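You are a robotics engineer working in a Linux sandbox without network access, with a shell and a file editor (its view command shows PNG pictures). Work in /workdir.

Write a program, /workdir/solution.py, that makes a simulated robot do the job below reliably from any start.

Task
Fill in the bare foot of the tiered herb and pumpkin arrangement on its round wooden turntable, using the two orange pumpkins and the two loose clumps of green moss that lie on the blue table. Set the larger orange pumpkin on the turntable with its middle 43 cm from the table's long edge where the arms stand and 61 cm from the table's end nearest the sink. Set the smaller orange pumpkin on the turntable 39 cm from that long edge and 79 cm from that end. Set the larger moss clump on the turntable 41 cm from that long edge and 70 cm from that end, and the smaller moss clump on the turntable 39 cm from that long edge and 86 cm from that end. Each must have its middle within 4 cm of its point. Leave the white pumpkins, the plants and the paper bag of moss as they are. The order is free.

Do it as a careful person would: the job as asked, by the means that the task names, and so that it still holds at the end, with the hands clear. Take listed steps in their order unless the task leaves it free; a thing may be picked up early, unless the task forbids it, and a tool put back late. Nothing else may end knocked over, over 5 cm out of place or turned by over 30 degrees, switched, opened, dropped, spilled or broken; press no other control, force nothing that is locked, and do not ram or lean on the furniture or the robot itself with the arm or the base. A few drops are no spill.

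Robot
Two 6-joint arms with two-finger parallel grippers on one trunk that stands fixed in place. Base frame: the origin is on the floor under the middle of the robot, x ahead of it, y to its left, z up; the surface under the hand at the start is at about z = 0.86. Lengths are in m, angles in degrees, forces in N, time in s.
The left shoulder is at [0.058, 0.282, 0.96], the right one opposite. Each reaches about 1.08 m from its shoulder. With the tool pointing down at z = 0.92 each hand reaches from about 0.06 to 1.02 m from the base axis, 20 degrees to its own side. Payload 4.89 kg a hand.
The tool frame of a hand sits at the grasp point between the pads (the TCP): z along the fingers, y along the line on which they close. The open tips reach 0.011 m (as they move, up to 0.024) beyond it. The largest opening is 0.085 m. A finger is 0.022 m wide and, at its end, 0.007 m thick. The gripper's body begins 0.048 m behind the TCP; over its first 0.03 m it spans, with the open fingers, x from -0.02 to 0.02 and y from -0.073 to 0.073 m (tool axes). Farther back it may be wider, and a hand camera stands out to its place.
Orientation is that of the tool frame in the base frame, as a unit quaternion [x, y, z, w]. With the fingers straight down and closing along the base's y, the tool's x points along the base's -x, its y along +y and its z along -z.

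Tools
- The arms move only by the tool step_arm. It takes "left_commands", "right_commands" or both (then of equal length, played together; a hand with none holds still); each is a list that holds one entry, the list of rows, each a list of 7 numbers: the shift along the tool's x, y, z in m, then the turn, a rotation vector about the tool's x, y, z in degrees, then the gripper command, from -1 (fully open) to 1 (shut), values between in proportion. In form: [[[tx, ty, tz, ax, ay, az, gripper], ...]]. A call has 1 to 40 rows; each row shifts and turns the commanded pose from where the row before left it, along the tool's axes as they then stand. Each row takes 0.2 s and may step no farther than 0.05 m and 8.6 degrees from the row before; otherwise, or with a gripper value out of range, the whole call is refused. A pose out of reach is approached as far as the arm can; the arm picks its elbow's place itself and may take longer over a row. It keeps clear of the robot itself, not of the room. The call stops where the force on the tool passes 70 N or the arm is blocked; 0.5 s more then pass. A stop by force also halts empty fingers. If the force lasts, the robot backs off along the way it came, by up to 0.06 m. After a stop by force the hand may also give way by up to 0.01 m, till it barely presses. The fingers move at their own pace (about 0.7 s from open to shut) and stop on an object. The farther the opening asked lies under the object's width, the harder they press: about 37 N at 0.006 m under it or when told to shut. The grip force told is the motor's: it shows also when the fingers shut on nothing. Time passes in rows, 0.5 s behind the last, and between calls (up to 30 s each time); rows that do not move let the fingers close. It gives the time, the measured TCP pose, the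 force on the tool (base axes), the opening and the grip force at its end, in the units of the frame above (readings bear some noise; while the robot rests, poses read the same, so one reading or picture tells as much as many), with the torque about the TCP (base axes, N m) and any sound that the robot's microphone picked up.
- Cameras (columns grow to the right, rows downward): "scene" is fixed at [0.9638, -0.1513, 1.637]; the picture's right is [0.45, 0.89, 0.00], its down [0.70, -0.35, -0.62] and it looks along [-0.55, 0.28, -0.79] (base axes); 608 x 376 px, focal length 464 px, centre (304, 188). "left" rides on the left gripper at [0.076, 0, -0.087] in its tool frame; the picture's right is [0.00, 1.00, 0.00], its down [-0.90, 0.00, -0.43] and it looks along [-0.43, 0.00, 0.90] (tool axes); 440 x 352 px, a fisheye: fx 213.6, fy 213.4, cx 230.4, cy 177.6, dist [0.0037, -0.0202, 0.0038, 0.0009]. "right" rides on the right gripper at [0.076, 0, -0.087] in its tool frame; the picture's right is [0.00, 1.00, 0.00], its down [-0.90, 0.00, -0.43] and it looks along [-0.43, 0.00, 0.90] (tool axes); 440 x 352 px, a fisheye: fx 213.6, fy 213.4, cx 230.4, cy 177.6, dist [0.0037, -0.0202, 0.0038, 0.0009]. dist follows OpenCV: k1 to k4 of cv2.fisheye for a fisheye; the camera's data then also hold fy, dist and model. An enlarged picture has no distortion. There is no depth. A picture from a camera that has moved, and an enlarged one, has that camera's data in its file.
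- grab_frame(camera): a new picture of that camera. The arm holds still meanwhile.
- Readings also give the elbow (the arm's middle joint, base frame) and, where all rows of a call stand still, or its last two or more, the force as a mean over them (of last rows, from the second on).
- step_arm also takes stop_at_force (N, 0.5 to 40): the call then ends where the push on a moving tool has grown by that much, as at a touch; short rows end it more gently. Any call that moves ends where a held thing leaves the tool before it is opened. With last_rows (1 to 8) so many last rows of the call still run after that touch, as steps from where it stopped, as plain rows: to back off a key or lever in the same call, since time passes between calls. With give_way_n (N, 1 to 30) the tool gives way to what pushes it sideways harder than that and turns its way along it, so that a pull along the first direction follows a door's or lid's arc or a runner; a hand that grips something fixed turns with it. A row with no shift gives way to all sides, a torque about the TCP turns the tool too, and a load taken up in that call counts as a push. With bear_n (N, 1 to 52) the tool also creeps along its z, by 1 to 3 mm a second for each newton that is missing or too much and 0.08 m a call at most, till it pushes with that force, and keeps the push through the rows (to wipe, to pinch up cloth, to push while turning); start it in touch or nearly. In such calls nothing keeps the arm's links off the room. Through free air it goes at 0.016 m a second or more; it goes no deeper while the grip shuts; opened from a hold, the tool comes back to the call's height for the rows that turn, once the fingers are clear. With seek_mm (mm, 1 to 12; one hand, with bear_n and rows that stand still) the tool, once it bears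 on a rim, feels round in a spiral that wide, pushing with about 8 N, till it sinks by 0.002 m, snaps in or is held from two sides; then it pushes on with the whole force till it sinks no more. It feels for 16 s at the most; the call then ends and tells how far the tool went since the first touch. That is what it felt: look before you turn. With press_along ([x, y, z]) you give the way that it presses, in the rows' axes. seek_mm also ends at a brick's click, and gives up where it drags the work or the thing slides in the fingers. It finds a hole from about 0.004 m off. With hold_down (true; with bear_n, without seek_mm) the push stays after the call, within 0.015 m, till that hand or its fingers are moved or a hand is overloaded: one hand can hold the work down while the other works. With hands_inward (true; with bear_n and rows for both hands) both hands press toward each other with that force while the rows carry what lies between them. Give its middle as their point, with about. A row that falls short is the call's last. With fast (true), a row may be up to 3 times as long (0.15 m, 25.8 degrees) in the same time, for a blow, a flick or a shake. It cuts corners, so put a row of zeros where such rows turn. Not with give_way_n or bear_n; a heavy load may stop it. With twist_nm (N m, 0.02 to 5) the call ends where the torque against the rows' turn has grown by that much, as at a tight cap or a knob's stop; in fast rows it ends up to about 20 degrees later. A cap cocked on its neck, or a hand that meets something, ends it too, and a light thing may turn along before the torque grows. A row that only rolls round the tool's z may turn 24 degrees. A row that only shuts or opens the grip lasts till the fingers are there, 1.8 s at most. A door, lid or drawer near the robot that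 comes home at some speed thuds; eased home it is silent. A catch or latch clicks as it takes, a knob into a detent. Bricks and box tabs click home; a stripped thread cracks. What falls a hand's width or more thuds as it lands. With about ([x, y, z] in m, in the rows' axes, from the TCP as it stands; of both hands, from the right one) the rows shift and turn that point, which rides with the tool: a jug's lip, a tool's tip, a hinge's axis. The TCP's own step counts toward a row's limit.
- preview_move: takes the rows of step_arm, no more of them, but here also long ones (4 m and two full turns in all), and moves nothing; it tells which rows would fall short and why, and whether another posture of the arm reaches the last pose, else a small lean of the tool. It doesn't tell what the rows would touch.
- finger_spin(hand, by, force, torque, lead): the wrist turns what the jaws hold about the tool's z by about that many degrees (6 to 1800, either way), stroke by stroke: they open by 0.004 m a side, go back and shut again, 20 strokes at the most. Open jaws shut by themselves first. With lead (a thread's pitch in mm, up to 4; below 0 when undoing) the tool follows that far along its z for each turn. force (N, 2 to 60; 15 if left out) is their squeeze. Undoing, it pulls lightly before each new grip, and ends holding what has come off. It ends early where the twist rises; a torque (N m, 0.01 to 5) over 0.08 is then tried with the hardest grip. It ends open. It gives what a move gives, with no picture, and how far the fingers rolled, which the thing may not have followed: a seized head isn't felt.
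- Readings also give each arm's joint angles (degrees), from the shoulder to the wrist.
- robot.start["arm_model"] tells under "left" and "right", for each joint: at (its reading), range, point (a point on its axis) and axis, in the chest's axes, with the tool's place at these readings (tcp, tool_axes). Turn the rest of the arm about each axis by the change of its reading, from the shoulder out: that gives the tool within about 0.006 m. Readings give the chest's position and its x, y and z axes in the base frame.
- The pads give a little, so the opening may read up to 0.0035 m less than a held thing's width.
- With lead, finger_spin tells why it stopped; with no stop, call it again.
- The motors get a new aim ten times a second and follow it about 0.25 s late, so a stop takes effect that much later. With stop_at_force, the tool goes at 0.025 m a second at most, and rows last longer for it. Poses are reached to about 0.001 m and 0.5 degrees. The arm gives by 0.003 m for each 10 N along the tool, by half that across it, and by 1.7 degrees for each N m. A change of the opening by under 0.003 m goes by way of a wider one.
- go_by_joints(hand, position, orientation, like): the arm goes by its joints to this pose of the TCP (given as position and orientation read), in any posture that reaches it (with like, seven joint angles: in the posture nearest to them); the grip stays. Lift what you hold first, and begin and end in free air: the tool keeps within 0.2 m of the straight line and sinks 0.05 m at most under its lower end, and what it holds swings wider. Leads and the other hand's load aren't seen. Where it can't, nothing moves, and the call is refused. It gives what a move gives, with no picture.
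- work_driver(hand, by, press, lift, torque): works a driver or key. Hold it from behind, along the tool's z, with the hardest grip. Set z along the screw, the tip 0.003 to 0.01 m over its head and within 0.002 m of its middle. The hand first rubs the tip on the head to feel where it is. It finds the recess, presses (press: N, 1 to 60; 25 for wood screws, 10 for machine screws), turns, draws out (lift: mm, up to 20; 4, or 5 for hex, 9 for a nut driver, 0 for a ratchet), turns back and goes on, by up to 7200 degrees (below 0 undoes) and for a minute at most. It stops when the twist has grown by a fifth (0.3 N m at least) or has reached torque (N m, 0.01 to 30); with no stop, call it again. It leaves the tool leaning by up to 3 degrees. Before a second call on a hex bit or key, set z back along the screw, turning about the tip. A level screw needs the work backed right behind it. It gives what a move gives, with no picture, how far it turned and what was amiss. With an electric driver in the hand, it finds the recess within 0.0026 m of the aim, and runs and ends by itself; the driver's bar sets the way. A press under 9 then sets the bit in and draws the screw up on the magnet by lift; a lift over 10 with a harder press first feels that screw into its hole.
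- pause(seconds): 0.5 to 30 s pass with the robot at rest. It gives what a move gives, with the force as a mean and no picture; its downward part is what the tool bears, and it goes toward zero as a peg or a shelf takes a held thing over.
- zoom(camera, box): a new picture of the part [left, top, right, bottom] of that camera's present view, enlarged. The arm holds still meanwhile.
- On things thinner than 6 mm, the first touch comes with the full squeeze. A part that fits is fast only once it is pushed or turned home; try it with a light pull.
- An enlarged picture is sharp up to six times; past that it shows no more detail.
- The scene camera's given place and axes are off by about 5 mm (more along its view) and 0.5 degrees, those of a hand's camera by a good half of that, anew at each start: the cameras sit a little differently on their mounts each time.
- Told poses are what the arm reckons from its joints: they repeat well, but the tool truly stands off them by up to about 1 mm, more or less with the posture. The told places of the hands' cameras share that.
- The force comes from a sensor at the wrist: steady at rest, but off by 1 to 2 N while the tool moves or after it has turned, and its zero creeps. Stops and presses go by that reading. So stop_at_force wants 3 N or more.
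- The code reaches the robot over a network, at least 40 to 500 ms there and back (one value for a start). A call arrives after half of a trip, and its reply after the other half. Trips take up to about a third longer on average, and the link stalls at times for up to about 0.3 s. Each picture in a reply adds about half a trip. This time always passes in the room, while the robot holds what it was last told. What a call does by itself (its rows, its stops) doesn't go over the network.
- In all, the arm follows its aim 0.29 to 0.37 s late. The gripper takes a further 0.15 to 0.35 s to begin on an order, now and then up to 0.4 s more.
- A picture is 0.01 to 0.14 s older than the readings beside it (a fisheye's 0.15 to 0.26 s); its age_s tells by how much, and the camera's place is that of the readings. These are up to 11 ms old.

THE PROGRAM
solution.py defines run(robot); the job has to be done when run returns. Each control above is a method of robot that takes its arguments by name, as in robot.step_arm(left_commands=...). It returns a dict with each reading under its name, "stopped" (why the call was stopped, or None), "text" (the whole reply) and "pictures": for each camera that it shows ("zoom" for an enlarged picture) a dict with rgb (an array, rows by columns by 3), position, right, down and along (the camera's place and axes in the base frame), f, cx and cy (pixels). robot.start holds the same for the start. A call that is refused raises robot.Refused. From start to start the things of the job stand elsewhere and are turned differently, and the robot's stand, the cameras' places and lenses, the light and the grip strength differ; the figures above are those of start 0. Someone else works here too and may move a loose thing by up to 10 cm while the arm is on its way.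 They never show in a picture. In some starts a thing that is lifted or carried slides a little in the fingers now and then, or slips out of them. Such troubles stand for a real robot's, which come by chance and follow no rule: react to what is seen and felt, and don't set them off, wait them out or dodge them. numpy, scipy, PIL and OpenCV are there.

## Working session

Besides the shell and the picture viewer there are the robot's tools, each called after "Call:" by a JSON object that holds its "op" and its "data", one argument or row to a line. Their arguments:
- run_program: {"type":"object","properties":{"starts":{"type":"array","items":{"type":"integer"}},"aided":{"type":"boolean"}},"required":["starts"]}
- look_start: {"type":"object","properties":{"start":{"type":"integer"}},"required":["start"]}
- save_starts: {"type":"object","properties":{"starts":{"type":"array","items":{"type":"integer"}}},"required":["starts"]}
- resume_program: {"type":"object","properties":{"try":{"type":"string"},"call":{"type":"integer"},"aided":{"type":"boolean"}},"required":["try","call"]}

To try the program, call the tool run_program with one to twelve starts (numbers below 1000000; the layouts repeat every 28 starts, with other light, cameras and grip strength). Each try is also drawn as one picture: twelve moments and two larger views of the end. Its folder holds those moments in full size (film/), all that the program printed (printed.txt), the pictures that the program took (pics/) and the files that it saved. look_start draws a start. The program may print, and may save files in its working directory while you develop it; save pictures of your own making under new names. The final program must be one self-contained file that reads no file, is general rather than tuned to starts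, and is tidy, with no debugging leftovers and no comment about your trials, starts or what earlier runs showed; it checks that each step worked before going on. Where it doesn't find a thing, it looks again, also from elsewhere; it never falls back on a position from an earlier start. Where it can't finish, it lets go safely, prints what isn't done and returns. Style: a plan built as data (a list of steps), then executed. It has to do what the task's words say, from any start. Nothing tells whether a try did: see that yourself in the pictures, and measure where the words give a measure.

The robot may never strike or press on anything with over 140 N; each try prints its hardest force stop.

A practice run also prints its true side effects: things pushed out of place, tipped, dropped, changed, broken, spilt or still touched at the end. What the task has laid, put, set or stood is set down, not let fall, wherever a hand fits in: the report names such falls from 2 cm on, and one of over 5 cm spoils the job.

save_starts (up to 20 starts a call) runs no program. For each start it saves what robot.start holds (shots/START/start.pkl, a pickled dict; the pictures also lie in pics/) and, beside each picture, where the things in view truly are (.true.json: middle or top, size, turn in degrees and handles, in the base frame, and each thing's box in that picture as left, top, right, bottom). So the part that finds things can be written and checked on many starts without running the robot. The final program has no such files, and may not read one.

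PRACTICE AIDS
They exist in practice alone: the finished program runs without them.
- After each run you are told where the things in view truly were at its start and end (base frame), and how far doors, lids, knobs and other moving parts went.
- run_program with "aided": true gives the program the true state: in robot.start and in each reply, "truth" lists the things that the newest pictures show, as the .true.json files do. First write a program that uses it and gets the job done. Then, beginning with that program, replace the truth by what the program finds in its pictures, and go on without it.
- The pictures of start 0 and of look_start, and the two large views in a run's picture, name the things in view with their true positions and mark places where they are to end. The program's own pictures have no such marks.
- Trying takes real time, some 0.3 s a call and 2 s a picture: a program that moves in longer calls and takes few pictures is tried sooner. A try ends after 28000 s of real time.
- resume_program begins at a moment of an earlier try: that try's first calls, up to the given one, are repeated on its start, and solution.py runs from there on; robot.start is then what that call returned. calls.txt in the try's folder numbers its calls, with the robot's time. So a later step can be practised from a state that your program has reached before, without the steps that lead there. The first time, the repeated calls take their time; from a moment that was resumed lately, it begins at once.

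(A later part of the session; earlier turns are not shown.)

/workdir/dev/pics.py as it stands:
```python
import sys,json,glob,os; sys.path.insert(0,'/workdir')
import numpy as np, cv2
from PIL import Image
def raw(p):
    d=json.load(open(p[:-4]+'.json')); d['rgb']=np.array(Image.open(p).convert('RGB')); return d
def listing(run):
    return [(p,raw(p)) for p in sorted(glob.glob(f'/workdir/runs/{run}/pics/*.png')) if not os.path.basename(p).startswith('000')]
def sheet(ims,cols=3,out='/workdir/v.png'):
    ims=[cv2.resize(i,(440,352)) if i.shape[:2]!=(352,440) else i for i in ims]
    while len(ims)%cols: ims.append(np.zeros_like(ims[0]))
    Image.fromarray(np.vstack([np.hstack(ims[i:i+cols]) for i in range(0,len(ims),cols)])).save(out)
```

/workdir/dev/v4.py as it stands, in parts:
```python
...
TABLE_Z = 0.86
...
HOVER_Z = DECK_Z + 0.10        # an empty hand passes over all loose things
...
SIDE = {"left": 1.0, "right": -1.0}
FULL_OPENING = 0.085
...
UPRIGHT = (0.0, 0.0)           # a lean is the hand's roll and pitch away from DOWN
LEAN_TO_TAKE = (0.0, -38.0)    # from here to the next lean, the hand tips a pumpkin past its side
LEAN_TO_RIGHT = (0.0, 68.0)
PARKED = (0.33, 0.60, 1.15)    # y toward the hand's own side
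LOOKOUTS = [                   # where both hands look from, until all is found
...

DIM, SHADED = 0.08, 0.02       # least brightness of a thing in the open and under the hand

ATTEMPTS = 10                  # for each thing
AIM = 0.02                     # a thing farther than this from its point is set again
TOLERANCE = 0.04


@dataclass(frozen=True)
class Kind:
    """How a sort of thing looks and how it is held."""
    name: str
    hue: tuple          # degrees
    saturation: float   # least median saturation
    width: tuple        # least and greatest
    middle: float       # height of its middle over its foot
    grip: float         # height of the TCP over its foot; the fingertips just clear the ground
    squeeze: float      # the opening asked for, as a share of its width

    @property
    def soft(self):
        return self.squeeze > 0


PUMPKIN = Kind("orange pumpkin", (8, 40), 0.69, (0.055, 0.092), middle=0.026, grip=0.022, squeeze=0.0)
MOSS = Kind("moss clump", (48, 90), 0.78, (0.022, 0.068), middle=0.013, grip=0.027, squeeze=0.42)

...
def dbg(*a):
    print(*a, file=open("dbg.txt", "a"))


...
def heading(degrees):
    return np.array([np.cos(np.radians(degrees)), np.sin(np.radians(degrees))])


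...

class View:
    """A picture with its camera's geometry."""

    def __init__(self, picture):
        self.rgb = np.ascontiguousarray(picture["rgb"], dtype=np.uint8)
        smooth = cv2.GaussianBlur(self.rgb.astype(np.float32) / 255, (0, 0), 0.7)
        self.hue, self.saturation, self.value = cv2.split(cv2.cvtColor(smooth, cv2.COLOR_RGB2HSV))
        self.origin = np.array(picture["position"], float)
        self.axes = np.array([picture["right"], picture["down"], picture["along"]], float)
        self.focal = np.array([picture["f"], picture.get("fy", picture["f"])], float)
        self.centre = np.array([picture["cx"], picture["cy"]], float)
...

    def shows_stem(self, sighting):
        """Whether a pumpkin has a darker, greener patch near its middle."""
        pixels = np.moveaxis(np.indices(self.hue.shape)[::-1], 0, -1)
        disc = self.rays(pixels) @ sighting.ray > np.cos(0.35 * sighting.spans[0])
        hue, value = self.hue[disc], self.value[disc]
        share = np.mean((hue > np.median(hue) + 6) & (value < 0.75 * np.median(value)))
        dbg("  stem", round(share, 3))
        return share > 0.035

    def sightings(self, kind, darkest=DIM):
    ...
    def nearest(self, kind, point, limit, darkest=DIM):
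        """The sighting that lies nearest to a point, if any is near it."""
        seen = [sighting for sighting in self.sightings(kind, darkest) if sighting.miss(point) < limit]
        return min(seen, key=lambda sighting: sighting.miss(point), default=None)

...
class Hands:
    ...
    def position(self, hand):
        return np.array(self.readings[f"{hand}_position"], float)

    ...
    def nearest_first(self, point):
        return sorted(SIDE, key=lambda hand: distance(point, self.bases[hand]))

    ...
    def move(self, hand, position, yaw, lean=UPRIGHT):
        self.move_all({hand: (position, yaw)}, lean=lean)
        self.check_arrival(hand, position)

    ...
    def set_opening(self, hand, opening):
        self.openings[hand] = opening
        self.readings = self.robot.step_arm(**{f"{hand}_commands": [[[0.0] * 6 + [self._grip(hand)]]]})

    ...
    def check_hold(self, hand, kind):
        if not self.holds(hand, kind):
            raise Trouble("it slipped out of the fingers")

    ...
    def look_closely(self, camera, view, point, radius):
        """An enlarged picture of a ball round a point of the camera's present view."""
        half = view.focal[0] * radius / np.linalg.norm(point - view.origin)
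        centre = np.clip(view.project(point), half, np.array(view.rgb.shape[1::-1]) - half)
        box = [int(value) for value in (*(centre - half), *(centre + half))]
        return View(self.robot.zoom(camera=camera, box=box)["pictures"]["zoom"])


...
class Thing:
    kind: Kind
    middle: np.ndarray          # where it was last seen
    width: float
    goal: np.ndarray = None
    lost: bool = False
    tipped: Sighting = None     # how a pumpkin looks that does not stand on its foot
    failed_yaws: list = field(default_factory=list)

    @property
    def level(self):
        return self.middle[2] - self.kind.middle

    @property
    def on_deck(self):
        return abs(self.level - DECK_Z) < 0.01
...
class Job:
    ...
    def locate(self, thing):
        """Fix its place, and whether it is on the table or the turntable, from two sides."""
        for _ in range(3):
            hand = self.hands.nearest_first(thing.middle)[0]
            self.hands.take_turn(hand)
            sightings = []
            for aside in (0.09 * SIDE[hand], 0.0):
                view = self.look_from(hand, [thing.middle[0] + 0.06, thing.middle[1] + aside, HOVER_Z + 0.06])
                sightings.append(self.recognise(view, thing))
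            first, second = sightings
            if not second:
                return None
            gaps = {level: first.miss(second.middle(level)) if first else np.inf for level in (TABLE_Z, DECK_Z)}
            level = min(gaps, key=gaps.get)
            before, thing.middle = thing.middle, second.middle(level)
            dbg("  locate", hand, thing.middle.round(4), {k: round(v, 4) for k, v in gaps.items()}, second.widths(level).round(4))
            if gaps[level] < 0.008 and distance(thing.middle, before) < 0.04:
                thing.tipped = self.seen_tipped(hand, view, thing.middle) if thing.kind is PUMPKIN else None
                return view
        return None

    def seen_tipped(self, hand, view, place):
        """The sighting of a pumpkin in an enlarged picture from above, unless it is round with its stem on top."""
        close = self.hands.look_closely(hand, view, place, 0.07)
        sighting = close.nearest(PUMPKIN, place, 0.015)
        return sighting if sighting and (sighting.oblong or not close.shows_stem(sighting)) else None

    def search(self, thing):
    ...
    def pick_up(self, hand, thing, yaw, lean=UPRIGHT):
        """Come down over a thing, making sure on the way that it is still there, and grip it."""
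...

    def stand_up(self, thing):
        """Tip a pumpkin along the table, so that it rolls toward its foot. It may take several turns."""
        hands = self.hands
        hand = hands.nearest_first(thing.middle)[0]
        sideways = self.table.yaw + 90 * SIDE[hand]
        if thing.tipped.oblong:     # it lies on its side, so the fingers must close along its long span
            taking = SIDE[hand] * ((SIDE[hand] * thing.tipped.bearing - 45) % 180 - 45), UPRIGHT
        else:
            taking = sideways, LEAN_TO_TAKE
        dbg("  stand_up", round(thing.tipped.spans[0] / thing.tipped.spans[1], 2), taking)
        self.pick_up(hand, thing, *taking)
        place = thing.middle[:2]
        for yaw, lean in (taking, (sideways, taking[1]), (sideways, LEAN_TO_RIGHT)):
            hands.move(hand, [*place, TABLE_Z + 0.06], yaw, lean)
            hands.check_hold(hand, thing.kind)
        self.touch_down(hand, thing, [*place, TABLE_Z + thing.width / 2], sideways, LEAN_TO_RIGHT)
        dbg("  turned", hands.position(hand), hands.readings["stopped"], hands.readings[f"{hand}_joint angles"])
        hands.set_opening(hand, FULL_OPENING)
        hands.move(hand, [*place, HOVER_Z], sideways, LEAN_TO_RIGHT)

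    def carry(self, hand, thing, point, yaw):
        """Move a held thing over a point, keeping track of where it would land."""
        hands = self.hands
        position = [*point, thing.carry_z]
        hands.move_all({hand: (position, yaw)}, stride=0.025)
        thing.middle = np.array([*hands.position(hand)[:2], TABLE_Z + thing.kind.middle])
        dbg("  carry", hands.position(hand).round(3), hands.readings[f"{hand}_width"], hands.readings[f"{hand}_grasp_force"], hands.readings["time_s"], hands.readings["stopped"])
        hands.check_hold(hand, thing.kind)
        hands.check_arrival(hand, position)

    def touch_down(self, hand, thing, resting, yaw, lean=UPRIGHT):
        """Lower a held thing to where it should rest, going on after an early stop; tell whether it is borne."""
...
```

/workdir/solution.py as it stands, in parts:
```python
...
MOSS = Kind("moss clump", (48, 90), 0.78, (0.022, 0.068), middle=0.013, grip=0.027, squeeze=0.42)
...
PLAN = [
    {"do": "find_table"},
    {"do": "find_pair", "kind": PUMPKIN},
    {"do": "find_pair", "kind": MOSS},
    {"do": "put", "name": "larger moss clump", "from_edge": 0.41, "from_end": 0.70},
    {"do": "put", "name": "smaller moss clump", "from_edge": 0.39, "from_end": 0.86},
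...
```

```bash
cd /workdir; cat dev/stem6.py; cat dev/fliptest.py; cat dev/strip.py; cat dev/score.py; ls runs/025_start220; cat runs/025_start220/printed.txt; cut -c1-140 runs/025_start220/calls.txt | sed -n 75,150p
```

```text
import sys,glob,os; sys.path.insert(0,'/workdir'); sys.path.insert(0,'/workdir/dev')
import numpy as np, cv2, json
from pics import *
import final1 as S
rows=[]
for run in sorted(os.listdir('runs')):
    if int(run[:3])<11: continue
    for p in sorted(glob.glob(f'runs/{run}/pics/*zoom*.png')):
        v=S.View(raw(p))
        for s in v.sightings(S.PUMPKIN):
            if s.ray[2]<-0.85 and s.whole and not s.oblong:
                rays=v.rays(np.moveaxis(np.indices(v.hue.shape)[::-1],0,-1))
                disc=rays@s.ray>np.cos(0.35*s.spans[0])
                stem=disc&(v.hue>np.median(v.hue[disc])+6)&(v.value<0.75*np.median(v.value[disc]))
                sh=stem.sum()/disc.sum()
                if sh<0.035: continue
                m=s.middle(S.TABLE_Z); r=rays[stem].mean(0)
                off=(v.origin+r*(m[2]+0.026-v.origin[2])/r[2]-m)[:2]
                rows.append((round(float(np.degrees(np.arcsin(min(1,np.linalg.norm(off)/0.026)))),1),round(float(sh),3),round(float(s.ray[2]),2),run[-3:],p[-12:-9]))
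rows.sort(reverse=True)
print(len(rows),rows[:10]); print(np.percentile([r[0] for r in rows],[50,90,98]), min(r[1] for r in rows))

# ---- throwaway test: lay each pumpkin on its side at a random bearing first; moss skipped
import random
PLAN[:]=[p for p in PLAN if p.get('kind') is not MOSS and 'moss' not in p.get('name','')]
Job.sizes=lambda self,pair:[t.width for t in pair]
_btg=Job.bring_to_goal
_done=set()
def btg(self,name):
    thing=self.things[name]; hands=self.hands
    if name not in _done:
        _done.add(name)
        for _ in range(6):
            try:
                self.search(thing)
                if thing.tipped: break
                hand=self.hands.nearest_first(thing.middle)[0]
                if distance(thing.middle,self.free_spot(thing))<0.07:
                    y=90*SIDE[hand]; pl=thing.middle[:2]; L=(0.,52.)
                    self.pick_up(hand,thing,y,LEAN_TO_TAKE)
                    for lean in (LEAN_TO_TAKE,L): hands.move(hand,[*pl,0.92],y,lean)
                    hands.lower(hand,[*pl,0.88],y,4,L); hands.set_opening(hand,0.085); hands.move(hand,[*pl,HOVER_Z],y,L)
                else:
                    self.pick_up(hand,thing,self.table.yaw)
                    self.set_down(hand,thing,self.free_spot(thing),TABLE_Z)
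            except Trouble as e:
                print('TEST setup',e); self.hands.let_go()
        try:
            if thing.tipped:
                short,long=thing.tipped.spans
                print('TEST',name,'tipped',round(short/long,2))
                y=(thing.tipped.bearing)%180-90
                self.pick_up(hand,thing,y); pl=thing.middle[:2]; y2=random.uniform(-100,100)
                hands.move(hand,[*pl,0.91],y); hands.move(hand,[*pl,0.91],y2); hands.lower(hand,[*pl,0.87],y2,4); hands.set_opening(hand,0.085); hands.rise(hand,HOVER_Z)
        except Trouble as e:
            print('TEST setup',e); self.hands.let_go()
        dbg('---- setup done')
    return _btg(self,name)
Job.bring_to_goal=btg
import re,sys
s=open(sys.argv[1]).read()
s=s.replace('''def dbg(*a):
    print(*a, file=open("dbg.txt", "a"))


''','')
s=''.join(l for l in s.splitlines(True) if not l.lstrip().startswith('dbg('))
assert 'dbg' not in s and 'open(' not in s
open('/workdir/solution.py','w').write(s)
# usage: rows of: start tx ty  Px Py Pz  px py pz  Mx My Mz  mx my mz
import sys,numpy as np
for line in sys.stdin:
    v=[float(x) for x in line.split()]
    if not v: continue
    s,tx,ty=v[:3]; P=np.array(v[3:]).reshape(4,3)
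    G=np.array([[tx+.02,ty-.12,.941],[tx-.02,ty+.06,.938],[tx,ty-.03,.924],[tx-.02,ty+.13,.920]])
    print(int(s),'cm off',np.round(100*np.hypot(*(P-G)[:,:2].T),1),'dz mm',np.round(1000*(P-G)[:,2]))
calls.txt
film
film.png
pics
printed.txt
solution.py
The larger orange pumpkin: it slipped out of the fingers.
Done: the larger moss clump is 0.5 cm from its point.
Done: the smaller moss clump is 0.5 cm from its point.
Done: the larger orange pumpkin is 0.6 cm from its point.
Done: the smaller orange pumpkin is 0.3 cm from its point.
75 103.7 s step_arm
76 104.8 s step_arm
77 104.9 s grab_frame
78 105.8 s step_arm
79 108.7 s step_arm
80 108.8 s grab_frame
81 110.8 s step_arm
82 113.2 s step_arm
83 114.8 s step_arm
84 116.5 s step_arm
85 118.4 s step_arm
86 119.5 s step_arm
87 121.1 s step_arm
88 121.1 s grab_frame
89 122.5 s step_arm
90 122.5 s grab_frame
91 122.6 s zoom
92 123.8 s step_arm
93 124.7 s step_arm
94 125.8 s step_arm
95 125.9 s grab_frame
96 126.8 s step_arm
97 129.8 s step_arm
98 129.8 s grab_frame
99 132.2 s step_arm
100 133.8 s step_arm
101 136.2 s step_arm
102 138.0 s step_arm
103 140.2 s step_arm
104 141.5 s step_arm
105 142.8 s step_arm
106 142.9 s grab_frame
107 147.3 s step_arm
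108 150.1 s step_arm
109 150.2 s grab_frame
110 151.5 s step_arm
111 151.6 s grab_frame
112 151.7 s zoom
113 153.2 s step_arm
114 154.1 s step_arm
115 155.2 s step_arm
116 155.2 s grab_frame
117 156.2 s step_arm
118 159.1 s step_arm
119 159.2 s grab_frame
120 161.4 s step_arm
121 162.9 s step_arm
122 164.4 s step_arm
123 166.2 s step_arm
124 168.5 s step_arm
125 169.8 s step_arm
126 171.1 s step_arm
127 171.2 s grab_frame
128 172.7 s step_arm
129 172.7 s grab_frame
130 176.5 s step_arm
```

```bash
cd /workdir; cp dev/v4.py dev/v5.py; python3 - <<'EOF'
p='dev/v5.py'
s=open(p).read()
def rep(a,b):
    global s
    assert s.count(a)==1,(s.count(a),a)
    s=s.replace(a,b)

rep('''LEAN_TO_TAKE = (0.0, -38.0)    # from here to the next lean, the hand tips a pumpkin past its side
LEAN_TO_RIGHT = (0.0, 68.0)
''','''PITCH_RANGE = (-38.0, 68.0)    # from one end to the other, the hand tips a pumpkin past its side
''')
rep('''DIM, SHADED = 0.08, 0.02       # least brightness of a thing in the open and under the hand
''','''DIM, SHADED = 0.08, 0.02       # least brightness of a thing in the open and under the hand

STEM_HEIGHT = 0.026            # over a pumpkin's middle
LEANING, ON_ITS_SIDE, OVERTURNED = 15.0, 90.0, 180.0   # tilts of a pumpkin that is not upright
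''')
rep('''class View:
    """A picture with its camera's geometry."""
''','''@dataclass(frozen=True)
class Tilt:
    """How far a pumpkin's stem is from upright, and which way it points, seen from above."""
    angle: float = 0.0
    bearing: float = 0.0


class View:
    """A picture with its camera's geometry."""
''')
rep('''    def shows_stem(self, sighting):
        """Whether a pumpkin has a darker, greener patch near its middle."""
        pixels = np.moveaxis(np.indices(self.hue.shape)[::-1], 0, -1)
        disc = self.rays(pixels) @ sighting.ray > np.cos(0.35 * sighting.spans[0])
        hue, value = self.hue[disc], self.value[disc]
        share = np.mean((hue > np.median(hue) + 6) & (value < 0.75 * np.median(value)))
        dbg("  stem", round(share, 3))
        return share > 0.035
''','''    def tilt(self, sighting, level):
        """A pumpkin's tilt, told from above by its outline and by the darker, greener patch of its stem."""
        if sighting.oblong:
            return Tilt(ON_ITS_SIDE, sighting.bearing + 90)
        rays = self.rays(np.moveaxis(np.indices(self.hue.shape)[::-1], 0, -1))
        disc = rays @ sighting.ray > np.cos(0.35 * sighting.spans[0])
        hue, value = self.hue[disc], self.value[disc]
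        stem = (hue > np.median(hue) + 6) & (value < 0.75 * np.median(value))
        dbg("  stem", round(stem.mean(), 3))
        if stem.mean() < 0.035:
            return Tilt(OVERTURNED)
        middle, ray = sighting.middle(level), rays[disc][stem].mean(0)
        x, y, _ = self.origin + ray * (middle[2] + STEM_HEIGHT - self.origin[2]) / ray[2] - middle
        return Tilt(*np.degrees([np.arcsin(min(1.0, np.hypot(x, y) / STEM_HEIGHT)), np.arctan2(y, x)]))
''')
rep('''    tipped: Sighting = None     # how a pumpkin looks that does not stand on its foot
''','''    tilt: Tilt = Tilt()
''')
rep('''    @property
    def clear_opening(self):
''','''    @property
    def tipped(self):
        return self.tilt.angle > LEANING

    @property
    def clear_opening(self):
''')
rep('''                thing.tipped = self.seen_tipped(hand, view, thing.middle) if thing.kind is PUMPKIN else None
                return view
''','''                thing.tilt = self.tilt(hand, view, thing) if thing.kind is PUMPKIN else Tilt()
                dbg("  tilt", thing.tilt)
                return view
''')
rep('''    def seen_tipped(self, hand, view, place):
        """The sighting of a pumpkin in an enlarged picture from above, unless it is round with its stem on top."""
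        close = self.hands.look_closely(hand, view, place, 0.07)
        sighting = close.nearest(PUMPKIN, place, 0.015)
        return sighting if sighting and (sighting.oblong or not close.shows_stem(sighting)) else None
''','''    def tilt(self, hand, view, pumpkin):
        """The tilt of a pumpkin under the hand, from an enlarged picture."""
        close = self.hands.look_closely(hand, view, pumpkin.middle, 0.07)
        sighting = close.nearest(PUMPKIN, pumpkin.middle, 0.015)
        return close.tilt(sighting, pumpkin.level) if sighting else Tilt()
''')
a=s.index('    def stand_up(self, thing):'); b=s.index('    def carry(self, hand')
s=s[:a]+'''    def stand_up(self, thing):
        """Tip a pumpkin toward its foot. One that lies on its side or its top may take several turns."""
        hands, tilt = self.hands, thing.tilt
        hand = hands.nearest_first(thing.middle)[0]
        sideways = self.table.yaw + 90 * SIDE[hand]
        if tilt.angle == OVERTURNED:
            taking = sideways, (0.0, PITCH_RANGE[0])
        else:                   # the fingers close along the axis that it has to turn about
            taking = SIDE[hand] * ((SIDE[hand] * tilt.bearing + 45) % 180 - 45), UPRIGHT
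        if tilt.angle < ON_ITS_SIDE:
            righted = 0.0, np.clip(-tilt.angle * heading(taking[0]) @ heading(tilt.bearing), *PITCH_RANGE)
        else:
            righted = 0.0, PITCH_RANGE[1]
        dbg("  stand_up", tilt, taking, righted)
        self.pick_up(hand, thing, *taking)
        place = thing.middle[:2]
        for yaw, lean in (taking, (sideways, taking[1]), (sideways, righted)):
            hands.move(hand, [*place, TABLE_Z + 0.06], yaw, lean)
            hands.check_hold(hand, thing.kind)
        self.touch_down(hand, thing, [*place, TABLE_Z + thing.width / 2], sideways, righted)
        dbg("  turned", hands.position(hand), hands.readings["stopped"], hands.readings[f"{hand}_joint angles"])
        hands.set_opening(hand, FULL_OPENING)
        hands.move(hand, [*place, HOVER_Z], sideways, righted)

'''+s[b:]
open(p,'w').write(s)
EOF
grep -n "LEAN_TO\|tipped" dev/v5.py; cp dev/v5.py solution.py; python3 -c "import solution"; sed -i 's/LEAN_TO_TAKE/(0.,-38.)/g; s/short,long=thing.tipped.spans/pass/; s/round(short\/long,2)/thing.tilt/; s/(thing.tipped.bearing)%180-90/(thing.tilt.bearing-90)%180-90/' dev/fliptest.py
```

```text
5:What slips out of the fingers is looked for and, if it has tipped over, stood up again.
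506:    def tipped(self):
518:        if self.goal is None or self.lost or self.tipped:
733:                if thing.tipped and distance(thing.middle, self.free_spot(thing)) < 0.07:
765:            if hand in setters and not thing.tipped:
```

Call:
{"op": "run_program", "data": {
  "starts": [220]
}}

```text
start 220: the program ran to its end; ended at 158 s after 112 calls; force stops 0; side effects: none; picture: runs/027_start220/film.png
truly, at the start (base frame, m): mini pumpkin middle [0.503, -0.148, 0.891], turned 0.0 degrees; turntable front top [0.675, 0.12, 0.91], turned -90.0 degrees; mini pumpkin middle [0.457, 0.209, 0.888], turned 54.0 degrees; moss clump middle [0.569, -0.21, 0.874]; moss clump middle [0.479, 0.4, 0.87]; nursery pot middle [0.733, 0.467, 0.906], turned -178.0 degrees; oregano sprig middle [0.86, 0.358, 1.052], turned to 0.0 degrees (shut 0.0, open 80.0); oregano sprig middle [0.855, 0.386, 1.022], turned to -0.0 degrees (shut 0.0, open 80.0); oregano sprig middle [0.858, 0.372, 1.036], turned to 0.0 degrees (shut 0.0, open 80.0); oregano sprig middle [0.849, 0.409, 0.992], turned to -0.1 degrees (shut 0.0, open 80.0); oregano sprig middle [0.87, 0.378, 1.04], turned to 0.0 degrees (shut 0.0, open 80.0); oregano sprig middle [0.881, 0.393, 1.058], turned to -0.0 degrees (shut 0.0, open 80.0); oregano sprig middle [0.884, 0.422, 1.057], turned to -0.1 degrees (shut 0.0, open 80.0); wire vine sprig middle [0.85, 0.287, 1.086], turned to 0.0 degrees (shut 0.0, open 80.0); marjoram sprig middle [0.859, 0.29, 1.174], turned to -0.0 degrees (shut 0.0, open 80.0); oregano sprig middle [0.881, 0.401, 1.043], turned to -0.0 degrees (shut 0.0, open 80.0)
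truly, at the end (base frame, m): mini pumpkin middle [0.7, -0.006, 0.941], turned 0.0 degrees; turntable front top [0.675, 0.12, 0.91], turned -90.0 degrees; mini pumpkin middle [0.66, 0.175, 0.938], turned 52.0 degrees; moss clump middle [0.679, 0.082, 0.924]; moss clump middle [0.658, 0.244, 0.92]; mini pumpkin middle [0.611, -0.51, 0.893], turned -166.0 degrees; ball of twine middle [0.63, 0.67, 0.895], turned -90.0 degrees
truly, parts that move: oregano sprig turns from 0 (shut) to 80 (open) degrees: 0 at the start, 0 to 0 on the way, 0 at the end; oregano sprig turns from 0 (shut) to 80 (open) degrees: -0 at the start, -0 to -0 on the way, 0 at the end; oregano sprig turns from 0 (shut) to 80 (open) degrees: 0 at the start, 0 to 0 on the way, 0 at the end; oregano sprig turns from 0 (shut) to 80 (open) degrees: -0.1 at the start, -0.1 to -0 on the way, -0 at the end; oregano sprig turns from 0 (shut) to 80 (open) degrees: 0 at the start, 0 to 0 on the way, 0 at the end; oregano sprig turns from 0 (shut) to 80 (open) degrees: -0 at the start, -0 to -0 on the way, -0 at the end; oregano sprig turns from 0 (shut) to 80 (open) degrees: -0.1 at the start, -0.1 to -0.1 on the way, -0.1 at the end; wire vine sprig turns from 0 (shut) to 80 (open) degrees: 0 at the start, 0 to 0.1 on the way, 0.1 at the end
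Done: the larger moss clump is 0.5 cm from its point.
Done: the smaller moss clump is 0.4 cm from its point.
Done: the larger orange pumpkin is 0.6 cm from its point.
Done: the smaller orange pumpkin is 0.4 cm from its point.
```

```bash
cd /workdir; cat runs/027_start220/dbg.txt | grep -n "tilt\|stem"; cp dev/v5.py solution.py; cat >> solution.py <<'EOF'

PLAN[:]=[p for p in PLAN if p.get('kind') is not MOSS and 'moss' not in p.get('name','')]
EOF
cut -c1-200 runs/025_start220/calls.txt | sed -n 1,3p
```

```text
6:  tilt Tilt(angle=0.0, bearing=0.0)
16:  tilt Tilt(angle=0.0, bearing=0.0)
27:  stem 0.097
28:  tilt Tilt(angle=np.float64(0.6241119708530101), bearing=np.float64(178.4023056087341))
38:  stem 0.12
39:  tilt Tilt(angle=np.float64(1.7268517175302107), bearing=np.float64(93.03243347436869))
1 2.3 s step_arm
2 2.4 s grab_frame
3 2.5 s grab_frame
```

Call:
{"op": "resume_program", "data": {
  "try": "025_start220",
  "call": 86
}}

```text
start 220: the program ran to its end; ended at 283 s after 121 calls; force stops 0; side effects: none; picture: runs/028_start220/film.png
truly, at the start (base frame, m): mini pumpkin middle [0.503, -0.148, 0.891], turned 0.0 degrees; turntable front top [0.675, 0.12, 0.91], turned -90.0 degrees; mini pumpkin middle [0.457, 0.209, 0.888], turned 54.0 degrees; moss clump middle [0.569, -0.21, 0.874]; moss clump middle [0.479, 0.4, 0.87]; nursery pot middle [0.733, 0.467, 0.906], turned -178.0 degrees; oregano sprig middle [0.86, 0.358, 1.052], turned to 0.0 degrees (shut 0.0, open 80.0); oregano sprig middle [0.855, 0.386, 1.022], turned to -0.0 degrees (shut 0.0, open 80.0); oregano sprig middle [0.858, 0.372, 1.036], turned to 0.0 degrees (shut 0.0, open 80.0); oregano sprig middle [0.849, 0.409, 0.992], turned to -0.1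 degrees (shut 0.0, open 80.0); oregano sprig middle [0.87, 0.378, 1.04], turned to 0.0 degrees (shut 0.0, open 80.0); oregano sprig middle [0.881, 0.393, 1.058], turned to -0.0 degrees (shut 0.0, open 80.0); oregano sprig middle [0.884, 0.422, 1.057], turned to -0.1 degrees (shut 0.0, open 80.0); wire vine sprig middle [0.85, 0.287, 1.086], turned to 0.0 degrees (shut 0.0, open 80.0); marjoram sprig middle [0.859, 0.29, 1.174], turned to -0.0 degrees (shut 0.0, open 80.0); oregano sprig middle [0.881, 0.401, 1.043], turned to -0.0 degrees (shut 0.0, open 80.0)
truly, at the end (base frame, m): mini pumpkin middle [0.698, -0.006, 0.941], turned 52.0 degrees; turntable front top [0.675, 0.121, 0.91], turned -90.0 degrees; mini pumpkin middle [0.659, 0.175, 0.938], turned 54.0 degrees; moss clump middle [0.68, 0.083, 0.924]; moss clump middle [0.658, 0.243, 0.92]; mini pumpkin middle [0.611, -0.51, 0.893], turned -166.0 degrees; ball of twine middle [0.63, 0.67, 0.895], turned -90.0 degrees
truly, parts that move: oregano sprig turns from 0 (shut) to 80 (open) degrees: 0 at the start, 0 to 0 on the way, 0 at the end; oregano sprig turns from 0 (shut) to 80 (open) degrees: -0 at the start, -0 to -0 on the way, -0 at the end; oregano sprig turns from 0 (shut) to 80 (open) degrees: 0 at the start, 0 to 0 on the way, 0 at the end; oregano sprig turns from 0 (shut) to 80 (open) degrees: -0.1 at the start, -0.1 to -0 on the way, -0 at the end; oregano sprig turns from 0 (shut) to 80 (open) degrees: 0 at the start, 0 to 0 on the way, 0 at the end; oregano sprig turns from 0 (shut) to 80 (open) degrees: -0 at the start, -0 to -0 on the way, -0 at the end; oregano sprig turns from 0 (shut) to 80 (open) degrees: -0.1 at the start, -0.1 to -0.1 on the way, -0.1 at the end; wire vine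 sprig turns from 0 (shut) to 80 (open) degrees: 0 at the start, 0 to 0.1 on the way, 0.1 at the end
Done: the larger orange pumpkin is 0.4 cm from its point.
Done: the smaller orange pumpkin is 0.3 cm from its point.
```

```bash
cd /workdir; cat runs/028_start220/dbg.txt; ls runs/028_start220/pics | grep zoom
```

```text
  table [ 0.269 -0.616] -0.0
  heights left [0.07177323299261157, 0.05424181307730286] [0.0735 0.0724]
   orange pumpkin L [ 0.527 -0.149] S [0.456 0.208]
  locate right [ 0.5278 -0.1469  0.886 ] {0.86: 0.001, 0.91: 0.0167} [0.0682 0.0749]
  stem 0.097
  tilt Tilt(angle=np.float64(28.934833856795926), bearing=np.float64(54.289802143258704))
  larger orange pumpkin right yaw 0 t 149.1
  hover [ 0.5281 -0.1496  0.886 ]
  grip 0.883 0.0704 26.8 [-1.1, -0.2, 2.8]
  carry [ 0.528 -0.15   0.961] 0.0704 26.9 161.3 None
  carry [ 0.42  -0.316  0.962] 0.0704 26.9 163.7 None
  touch 0.0012 0.0704 26.8 [-0.2, -0.1, 0.7]
  placed [ 0.4211 -0.3198  0.886 ] [ 0.0022 -0.0037] [0.0675 0.0759]
  locate right [ 0.4201 -0.3171  0.886 ] {0.86: 0.0026, 0.91: 0.018} [0.0686 0.0749]
  stem 0.098
  tilt Tilt(angle=np.float64(29.25174216605723), bearing=np.float64(56.759701524096094))
  stand_up Tilt(angle=np.float64(29.25174216605723), bearing=np.float64(56.759701524096094)) (np.float64(-123.2402984759039), (0.0, 0.0)) (0.0, np.float64(29.25174216605723))
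  hover [ 0.416 -0.314  0.886]
  grip 0.8828 0.0732 27.2 [-1.1, -0.4, 3.8]
  touch 0.0173 0.0679 26.5 [0.9, -0.5, 2.0]
  touch 0.0173 0.0679 26.6 [0.4, -0.2, 1.1]
  turned [ 0.4163 -0.3143  0.9141] stopped in row 2 (right hand): the force on the tool changed by as much as was asked; the commanded pose now lies on the row's line, as far along as the tool got [-24.1, -11.5, 0.0, 137.2, 112.6, 63.5, 63.0]
  locate right [ 0.4247 -0.2994  0.886 ] {0.86: 0.0016, 0.91: 0.0145} [0.0598 0.0794]
  tilt Tilt(angle=90.0, bearing=259.64598261863244)
  stand_up Tilt(angle=90.0, bearing=259.64598261863244) (-100.35401738136756, (0.0, 0.0)) (0.0, 68.0)
  hover [ 0.4197 -0.2993  0.886 ]
  grip 0.8821 0.0735 26.1 [-0.8, -0.2, 2.4]
  touch -0.0174 0.0732 26.6 [-0.4, -0.1, -2.6]
  turned [ 0.419  -0.2993  0.8794] stopped in row 9 (right hand): the force on the tool changed by as much as was asked; the commanded pose now lies on the row's line, as far along as the tool got [-37.0, 10.1, 0.0, 135.8, 89.8, 42.5, 26.6]
  locate right [ 0.4194 -0.3115  0.886 ] {0.86: 0.0021, 0.91: 0.018} [0.0702 0.0727]
  stem 0.096
  tilt Tilt(angle=np.float64(1.5978089141282543), bearing=np.float64(126.42095644476606))
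  larger orange pumpkin right yaw 0 t 227.8
  hover [ 0.4192 -0.3129  0.886 ]
  grip 0.882 0.0698 27.1 [-0.6, -0.1, -0.2]
  carry [ 0.419 -0.314  0.962] 0.0698 26.8 238.8 None
  carry [ 0.588 -0.005  0.962] 0.0698 27.0 242.6 None
  carry [ 0.699 -0.006  0.962] 0.0698 27.0 244.3 None
  touch -0.0002 0.0698 26.6 [0.6, -0.3, 0.7]
  placed [ 0.6988 -0.0098  0.936 ] [-0.0002 -0.0037] [0.0727 0.0741]
  locate left [0.4585 0.2053 0.886 ] {0.86: 0.0023, 0.91: 0.0171} [0.0691 0.0731]
  stem 0.118
  tilt Tilt(angle=np.float64(1.8094316259511258), bearing=np.float64(96.30822909801908))
  smaller orange pumpkin left yaw 0 t 258.0
  hover [0.4567 0.2076 0.886 ]
  grip 0.8825 0.0728 27.0 [0.4, 0.1, 0.0]
  carry [0.457 0.208 0.962] 0.0728 27.1 269.3 None
  carry [0.55  0.174 0.962] 0.0728 26.7 270.8 None
  carry [0.659 0.173 0.962] 0.0728 26.9 272.5 None
  touch 0.0007 0.0728 27.2 [0.4, -0.4, 1.2]
  placed [0.6601 0.1732 0.936 ] [ 0.001  -0.0007] [0.0689 0.0747]
  inspect []
114_zoom.json
114_zoom.png
118_zoom.json
118_zoom.png
123_zoom.json
123_zoom.png
126_zoom.json
126_zoom.png
133_zoom.json
133_zoom.png
154_zoom.json
154_zoom.png
177_zoom.json
177_zoom.png
198_zoom.json
198_zoom.png
221_zoom.json
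221_zoom.png
```

View /workdir/runs/028_start220/film.png

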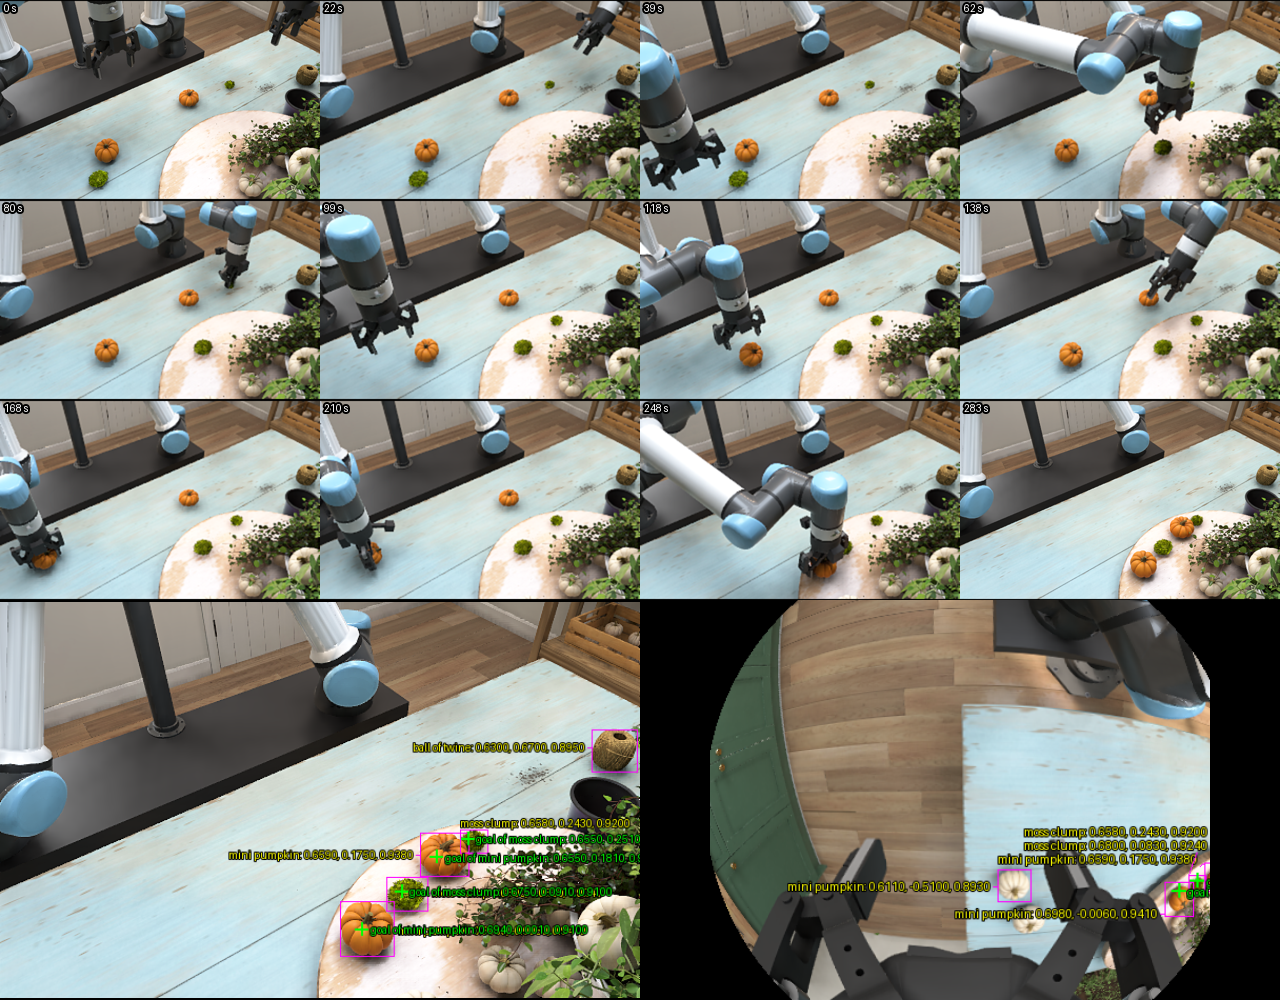

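```bash
cd /workdir; python3 - <<'EOF'
from PIL import Image
import glob
fs=[f'runs/028_start220/pics/{n}_zoom.png' for n in (114,123,133,154,177,198)]
ims=[Image.open(f).convert('RGB').resize((400,400)) for f in fs]
o=Image.new('RGB',(1200,800))
for i,m in enumerate(ims): o.paste(m,(400*(i%3),400*(i//3)))
o.save('dev/z220.png')
EOF
```

```text
(no output)
```

View /workdir/dev/z220.png

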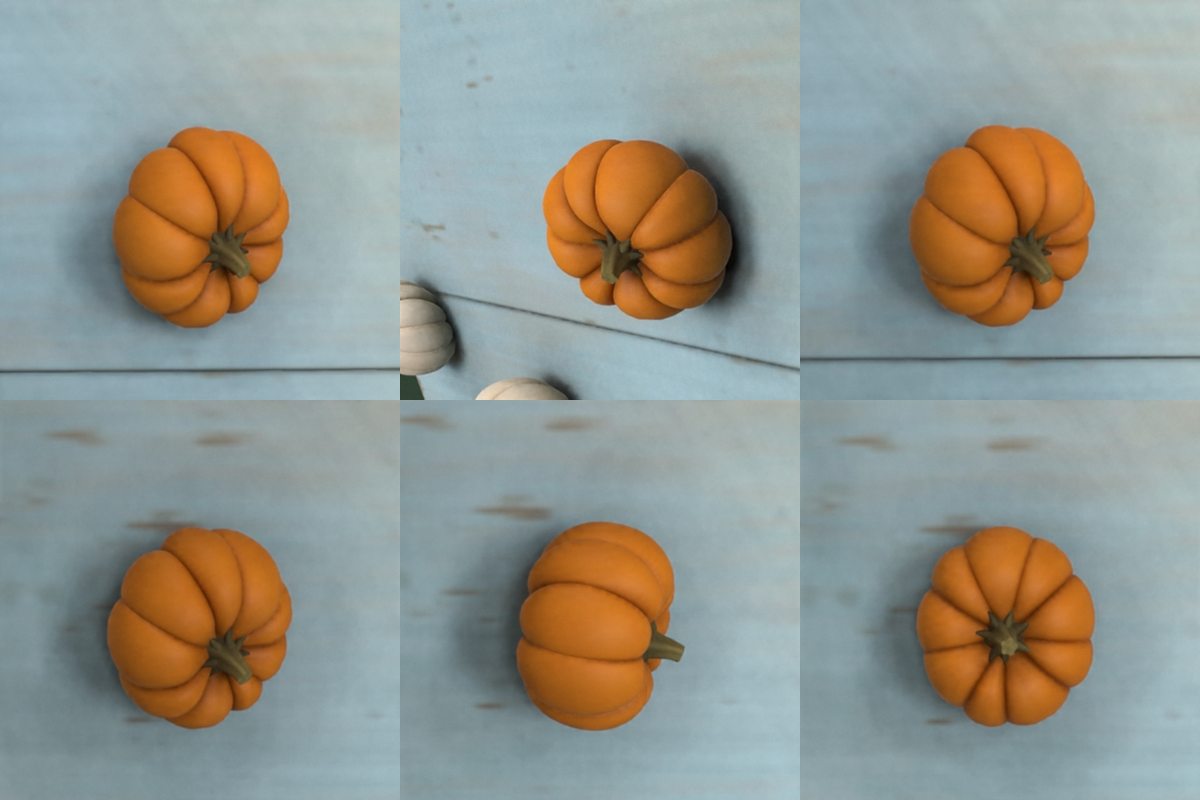

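Call:
{"op": "resume_program", "data": {
  "try": "028_start220",
  "call": 100
}}

```text
start 220: the program ran to its end; ended at 324 s after 145 calls; force stops 0; side effects: none; picture: runs/029_start220/film.png
truly, at the start (base frame, m): mini pumpkin middle [0.503, -0.148, 0.891], turned 0.0 degrees; turntable front top [0.675, 0.12, 0.91], turned -90.0 degrees; mini pumpkin middle [0.457, 0.209, 0.888], turned 54.0 degrees; moss clump middle [0.569, -0.21, 0.874]; moss clump middle [0.479, 0.4, 0.87]; nursery pot middle [0.733, 0.467, 0.906], turned -178.0 degrees; oregano sprig middle [0.86, 0.358, 1.052], turned to 0.0 degrees (shut 0.0, open 80.0); oregano sprig middle [0.855, 0.386, 1.022], turned to -0.0 degrees (shut 0.0, open 80.0); oregano sprig middle [0.858, 0.372, 1.036], turned to 0.0 degrees (shut 0.0, open 80.0); oregano sprig middle [0.849, 0.409, 0.992], turned to -0.1 degrees (shut 0.0, open 80.0); oregano sprig middle [0.87, 0.378, 1.04], turned to 0.0 degrees (shut 0.0, open 80.0); oregano sprig middle [0.881, 0.393, 1.058], turned to -0.0 degrees (shut 0.0, open 80.0); oregano sprig middle [0.884, 0.422, 1.057], turned to -0.1 degrees (shut 0.0, open 80.0); wire vine sprig middle [0.85, 0.287, 1.086], turned to 0.0 degrees (shut 0.0, open 80.0); marjoram sprig middle [0.859, 0.29, 1.174], turned to -0.0 degrees (shut 0.0, open 80.0); oregano sprig middle [0.881, 0.401, 1.043], turned to -0.0 degrees (shut 0.0, open 80.0)
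truly, at the end (base frame, m): mini pumpkin middle [0.699, -0.001, 0.941], turned 26.0 degrees; turntable front top [0.675, 0.12, 0.91], turned -90.0 degrees; mini pumpkin middle [0.658, 0.177, 0.938], turned 23.0 degrees; moss clump middle [0.68, 0.082, 0.924]; moss clump middle [0.658, 0.245, 0.92]; mini pumpkin middle [0.611, -0.51, 0.893], turned -166.0 degrees; ball of twine middle [0.63, 0.67, 0.895], turned -90.0 degrees
truly, parts that move: oregano sprig turns from 0 (shut) to 80 (open) degrees: 0 at the start, 0 to 0 on the way, 0 at the end; oregano sprig turns from 0 (shut) to 80 (open) degrees: -0 at the start, -0 to -0 on the way, -0 at the end; oregano sprig turns from 0 (shut) to 80 (open) degrees: 0 at the start, 0 to 0 on the way, 0 at the end; oregano sprig turns from 0 (shut) to 80 (open) degrees: -0.1 at the start, -0.1 to -0.1 on the way, -0.1 at the end; oregano sprig turns from 0 (shut) to 80 (open) degrees: 0 at the start, 0 to 0 on the way, 0 at the end; oregano sprig turns from 0 (shut) to 80 (open) degrees: -0 at the start, -0 to -0 on the way, -0 at the end; oregano sprig turns from 0 (shut) to 80 (open) degrees: -0.1 at the start, -0.1 to -0.1 on the way, -0.1 at the end; wire vine sprig turns from 0 (shut) to 80 (open) degrees: 0 at the start, 0 to 0 on the way, 0 at the end
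The larger orange pumpkin: it slipped out of the fingers.
The smaller orange pumpkin: it slipped out of the fingers.
Done: the larger orange pumpkin is 0.5 cm from its point.
Done: the smaller orange pumpkin is 0.5 cm from its point.
```

```bash
cd /workdir; cat runs/029_start220/dbg.txt; sed -n 118,175p runs/028_start220/calls.txt | tr '\n' ';'
```

```text
  table [ 0.271 -0.613] 0.2
  heights left [0.07194114242776718, 0.0544959182813222] [0.0736 0.0724]
   orange pumpkin L [ 0.529 -0.149] S [0.457 0.206]
  locate right [ 0.527  -0.1465  0.886 ] {0.86: 0.002, 0.91: 0.0152} [0.0681 0.0752]
  stem 0.099
  tilt Tilt(angle=np.float64(28.71493727091786), bearing=np.float64(54.293401468248774))
  larger orange pumpkin right yaw 0 t 168.4
  hover [ 0.529  -0.1492  0.886 ]
  grip 0.882 0.0707 26.7 [0.8, 1.1, 0.1]
  carry [ 0.529 -0.149  0.962] 0.0707 26.7 180.7 None
  carry [ 0.42  -0.313  0.962] 0.0707 26.8 183.1 None
  touch 0.0001 0.0707 27.0 [0.6, -0.3, 1.8]
  placed [ 0.4213 -0.3156  0.886 ] [ 0.0012 -0.003 ] [0.0677 0.0765]
  locate right [ 0.4196 -0.3136  0.886 ] {0.86: 0.0025, 0.91: 0.018} [0.0685 0.075 ]
  stem 0.096
  tilt Tilt(angle=np.float64(29.186575004856355), bearing=np.float64(56.425524737106066))
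  stand_up Tilt(angle=np.float64(29.186575004856355), bearing=np.float64(56.425524737106066)) (np.float64(-123.57447526289394), (0.0, 0.0)) (0.0, np.float64(29.186575004856355))
  hover [ 0.4155 -0.3101  0.886 ]
  grip 0.8825 0.0728 26.7 [-0.1, 0.1, 2.6]
  touch -0.0176 0.0728 27.3 [0.7, -0.4, -0.2]
  turned [ 0.4154 -0.3099  0.8792] stopped in row 9 (right hand): the force on the tool changed by as much as was asked; the commanded pose now lies on the row's line, as far along as the tool got [-23.4, -7.0, 0.0, 140.4, 120.6, 63.4, 63.0]
  locate right [ 0.4151 -0.3152  0.886 ] {0.86: 0.0023, 0.91: 0.0178} [0.0698 0.0729]
  stem 0.096
  tilt Tilt(angle=np.float64(1.3445168317677985), bearing=np.float64(130.57623743343578))
  larger orange pumpkin right yaw 0 t 219.9
  hover [ 0.415  -0.3163  0.886 ]
  grip 0.8822 0.0698 26.6 [0.5, -0.8, -0.1]
  carry [ 0.415 -0.316  0.961] 0.0698 26.3 231.3 None
  carry [ 0.548 -0.078  0.963] 0.0 21.9 234.5 stopped in row 14 (right hand): the held thing left the tool; the commanded pose is now the measured one
  locate right [ 0.4776 -0.1424  0.886 ] {0.86: 0.0014, 0.91: 0.0177} [0.0698 0.0739]
  locate right [ 0.4779 -0.1423  0.886 ] {0.86: 0.0024, 0.91: 0.0178} [0.0702 0.0734]
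  stem 0.094
  tilt Tilt(angle=np.float64(1.050091943905942), bearing=np.float64(134.36486020600864))
  larger orange pumpkin right yaw 0 t 248.6
  hover [ 0.4773 -0.1423  0.886 ]
  grip 0.8821 0.0719 26.8 [0.1, -0.3, -0.5]
  carry [ 0.477 -0.142  0.962] 0.0719 26.8 259.9 None
  carry [ 0.59  -0.002  0.963] 0.0719 26.8 263.1 None
  carry [ 0.698 -0.002  0.962] 0.0719 26.6 265.0 None
  touch 0.0 0.0719 26.5 [0.7, 0.1, 0.6]
  placed [ 0.699  -0.0044  0.936 ] [ 0.0002 -0.003 ] [0.0721 0.0749]
  locate left [0.459  0.2055 0.886 ] {0.86: 0.002, 0.91: 0.0164} [0.0691 0.0731]
  stem 0.121
  tilt Tilt(angle=np.float64(1.6985400260295864), bearing=np.float64(93.38972300599328))
  smaller orange pumpkin left yaw 0 t 278.4
  hover [0.4572 0.2073 0.886 ]
  grip 0.8818 0.0728 27.3 [0.0, 0.3, -0.6]
  carry [0.457 0.207 0.962] 0.0728 0.0 289.4 None
  share 0.0
  locate left [0.5055 0.1764 0.886 ] {0.86: 0.0035, 0.91: 0.0182} [0.069  0.0727]
  locate left [0.5059 0.1757 0.886 ] {0.86: 0.0039, 0.91: 0.019} [0.0696 0.0731]
  stem 0.122
  tilt Tilt(angle=np.float64(1.1033742854444324), bearing=np.float64(59.02233273154621))
  smaller orange pumpkin left yaw 0 t 299.2
  hover [0.504  0.1777 0.886 ]
  grip 0.8822 0.0732 26.8 [-0.1, 0.4, -0.5]
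  carry [0.504 0.177 0.961] 0.0732 26.0 310.4 None
  carry [0.548 0.178 0.962] 0.0732 26.8 311.6 None
  carry [0.658 0.179 0.962] 0.0732 27.3 313.3 None
  touch 0.0005 0.0732 26.9 [0.0, 0.0, 1.5]
  placed [0.6587 0.1755 0.936 ] [ 0.0006 -0.0029] [0.0696 0.0745]
  inspect []
118 159.8 s step_arm;119 161.3 s step_arm;120 163.7 s step_arm;121 168.0 s step_arm;122 169.3 s step_arm;123 170.8 s step_arm;124 170.8 s grab_frame;125 172.2 s step_arm;126 172.3 s grab_frame;127 173.6 s step_arm;128 173.7 s grab_frame;129 173.8 s zoom;130 177.7 s step_arm;131 178.7 s step_arm;132 179.8 s step_arm;133 179.8 s grab_frame;134 180.8 s step_arm;135 183.7 s step_arm;136 183.8 s grab_frame;137 186.0 s step_arm;138 188.0 s step_arm;139 189.7 s step_arm;140 191.2 s step_arm;141 192.5 s step_arm;142 193.5 s step_arm;143 194.9 s step_arm;144 196.3 s step_arm;145 199.5 s step_arm;146 199.5 s grab_frame;147 200.9 s step_arm;148 200.9 s grab_frame;149 201.0 s zoom;150 204.4 s step_arm;151 205.3 s step_arm;152 206.4 s step_arm;153 206.5 s grab_frame;154 207.4 s step_arm;155 210.3 s step_arm;156 210.4 s grab_frame;157 212.4 s step_arm;158 213.3 s step_arm;159 214.4 s step_arm;160 217.0 s step_arm;161 219.7 s step_arm;162 221.2 s step_arm;163 222.7 s step_arm;164 226.4 s step_arm;165 226.4 s grab_frame;166 227.8 s step_arm;167 227.8 s grab_frame;168 227.9 s zoom;169 229.3 s step_arm;170 230.2 s step_arm;171 231.3 s step_arm;172 231.4 s grab_frame;173 232.3 s step_arm;174 235.2 s step_arm;175 235.3 s grab_frame;
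```

```bash
cd /workdir; cat dev/v5.py dev/fliptest.py > solution.py; python3 -c "import solution"
```

```text
(no output)
```

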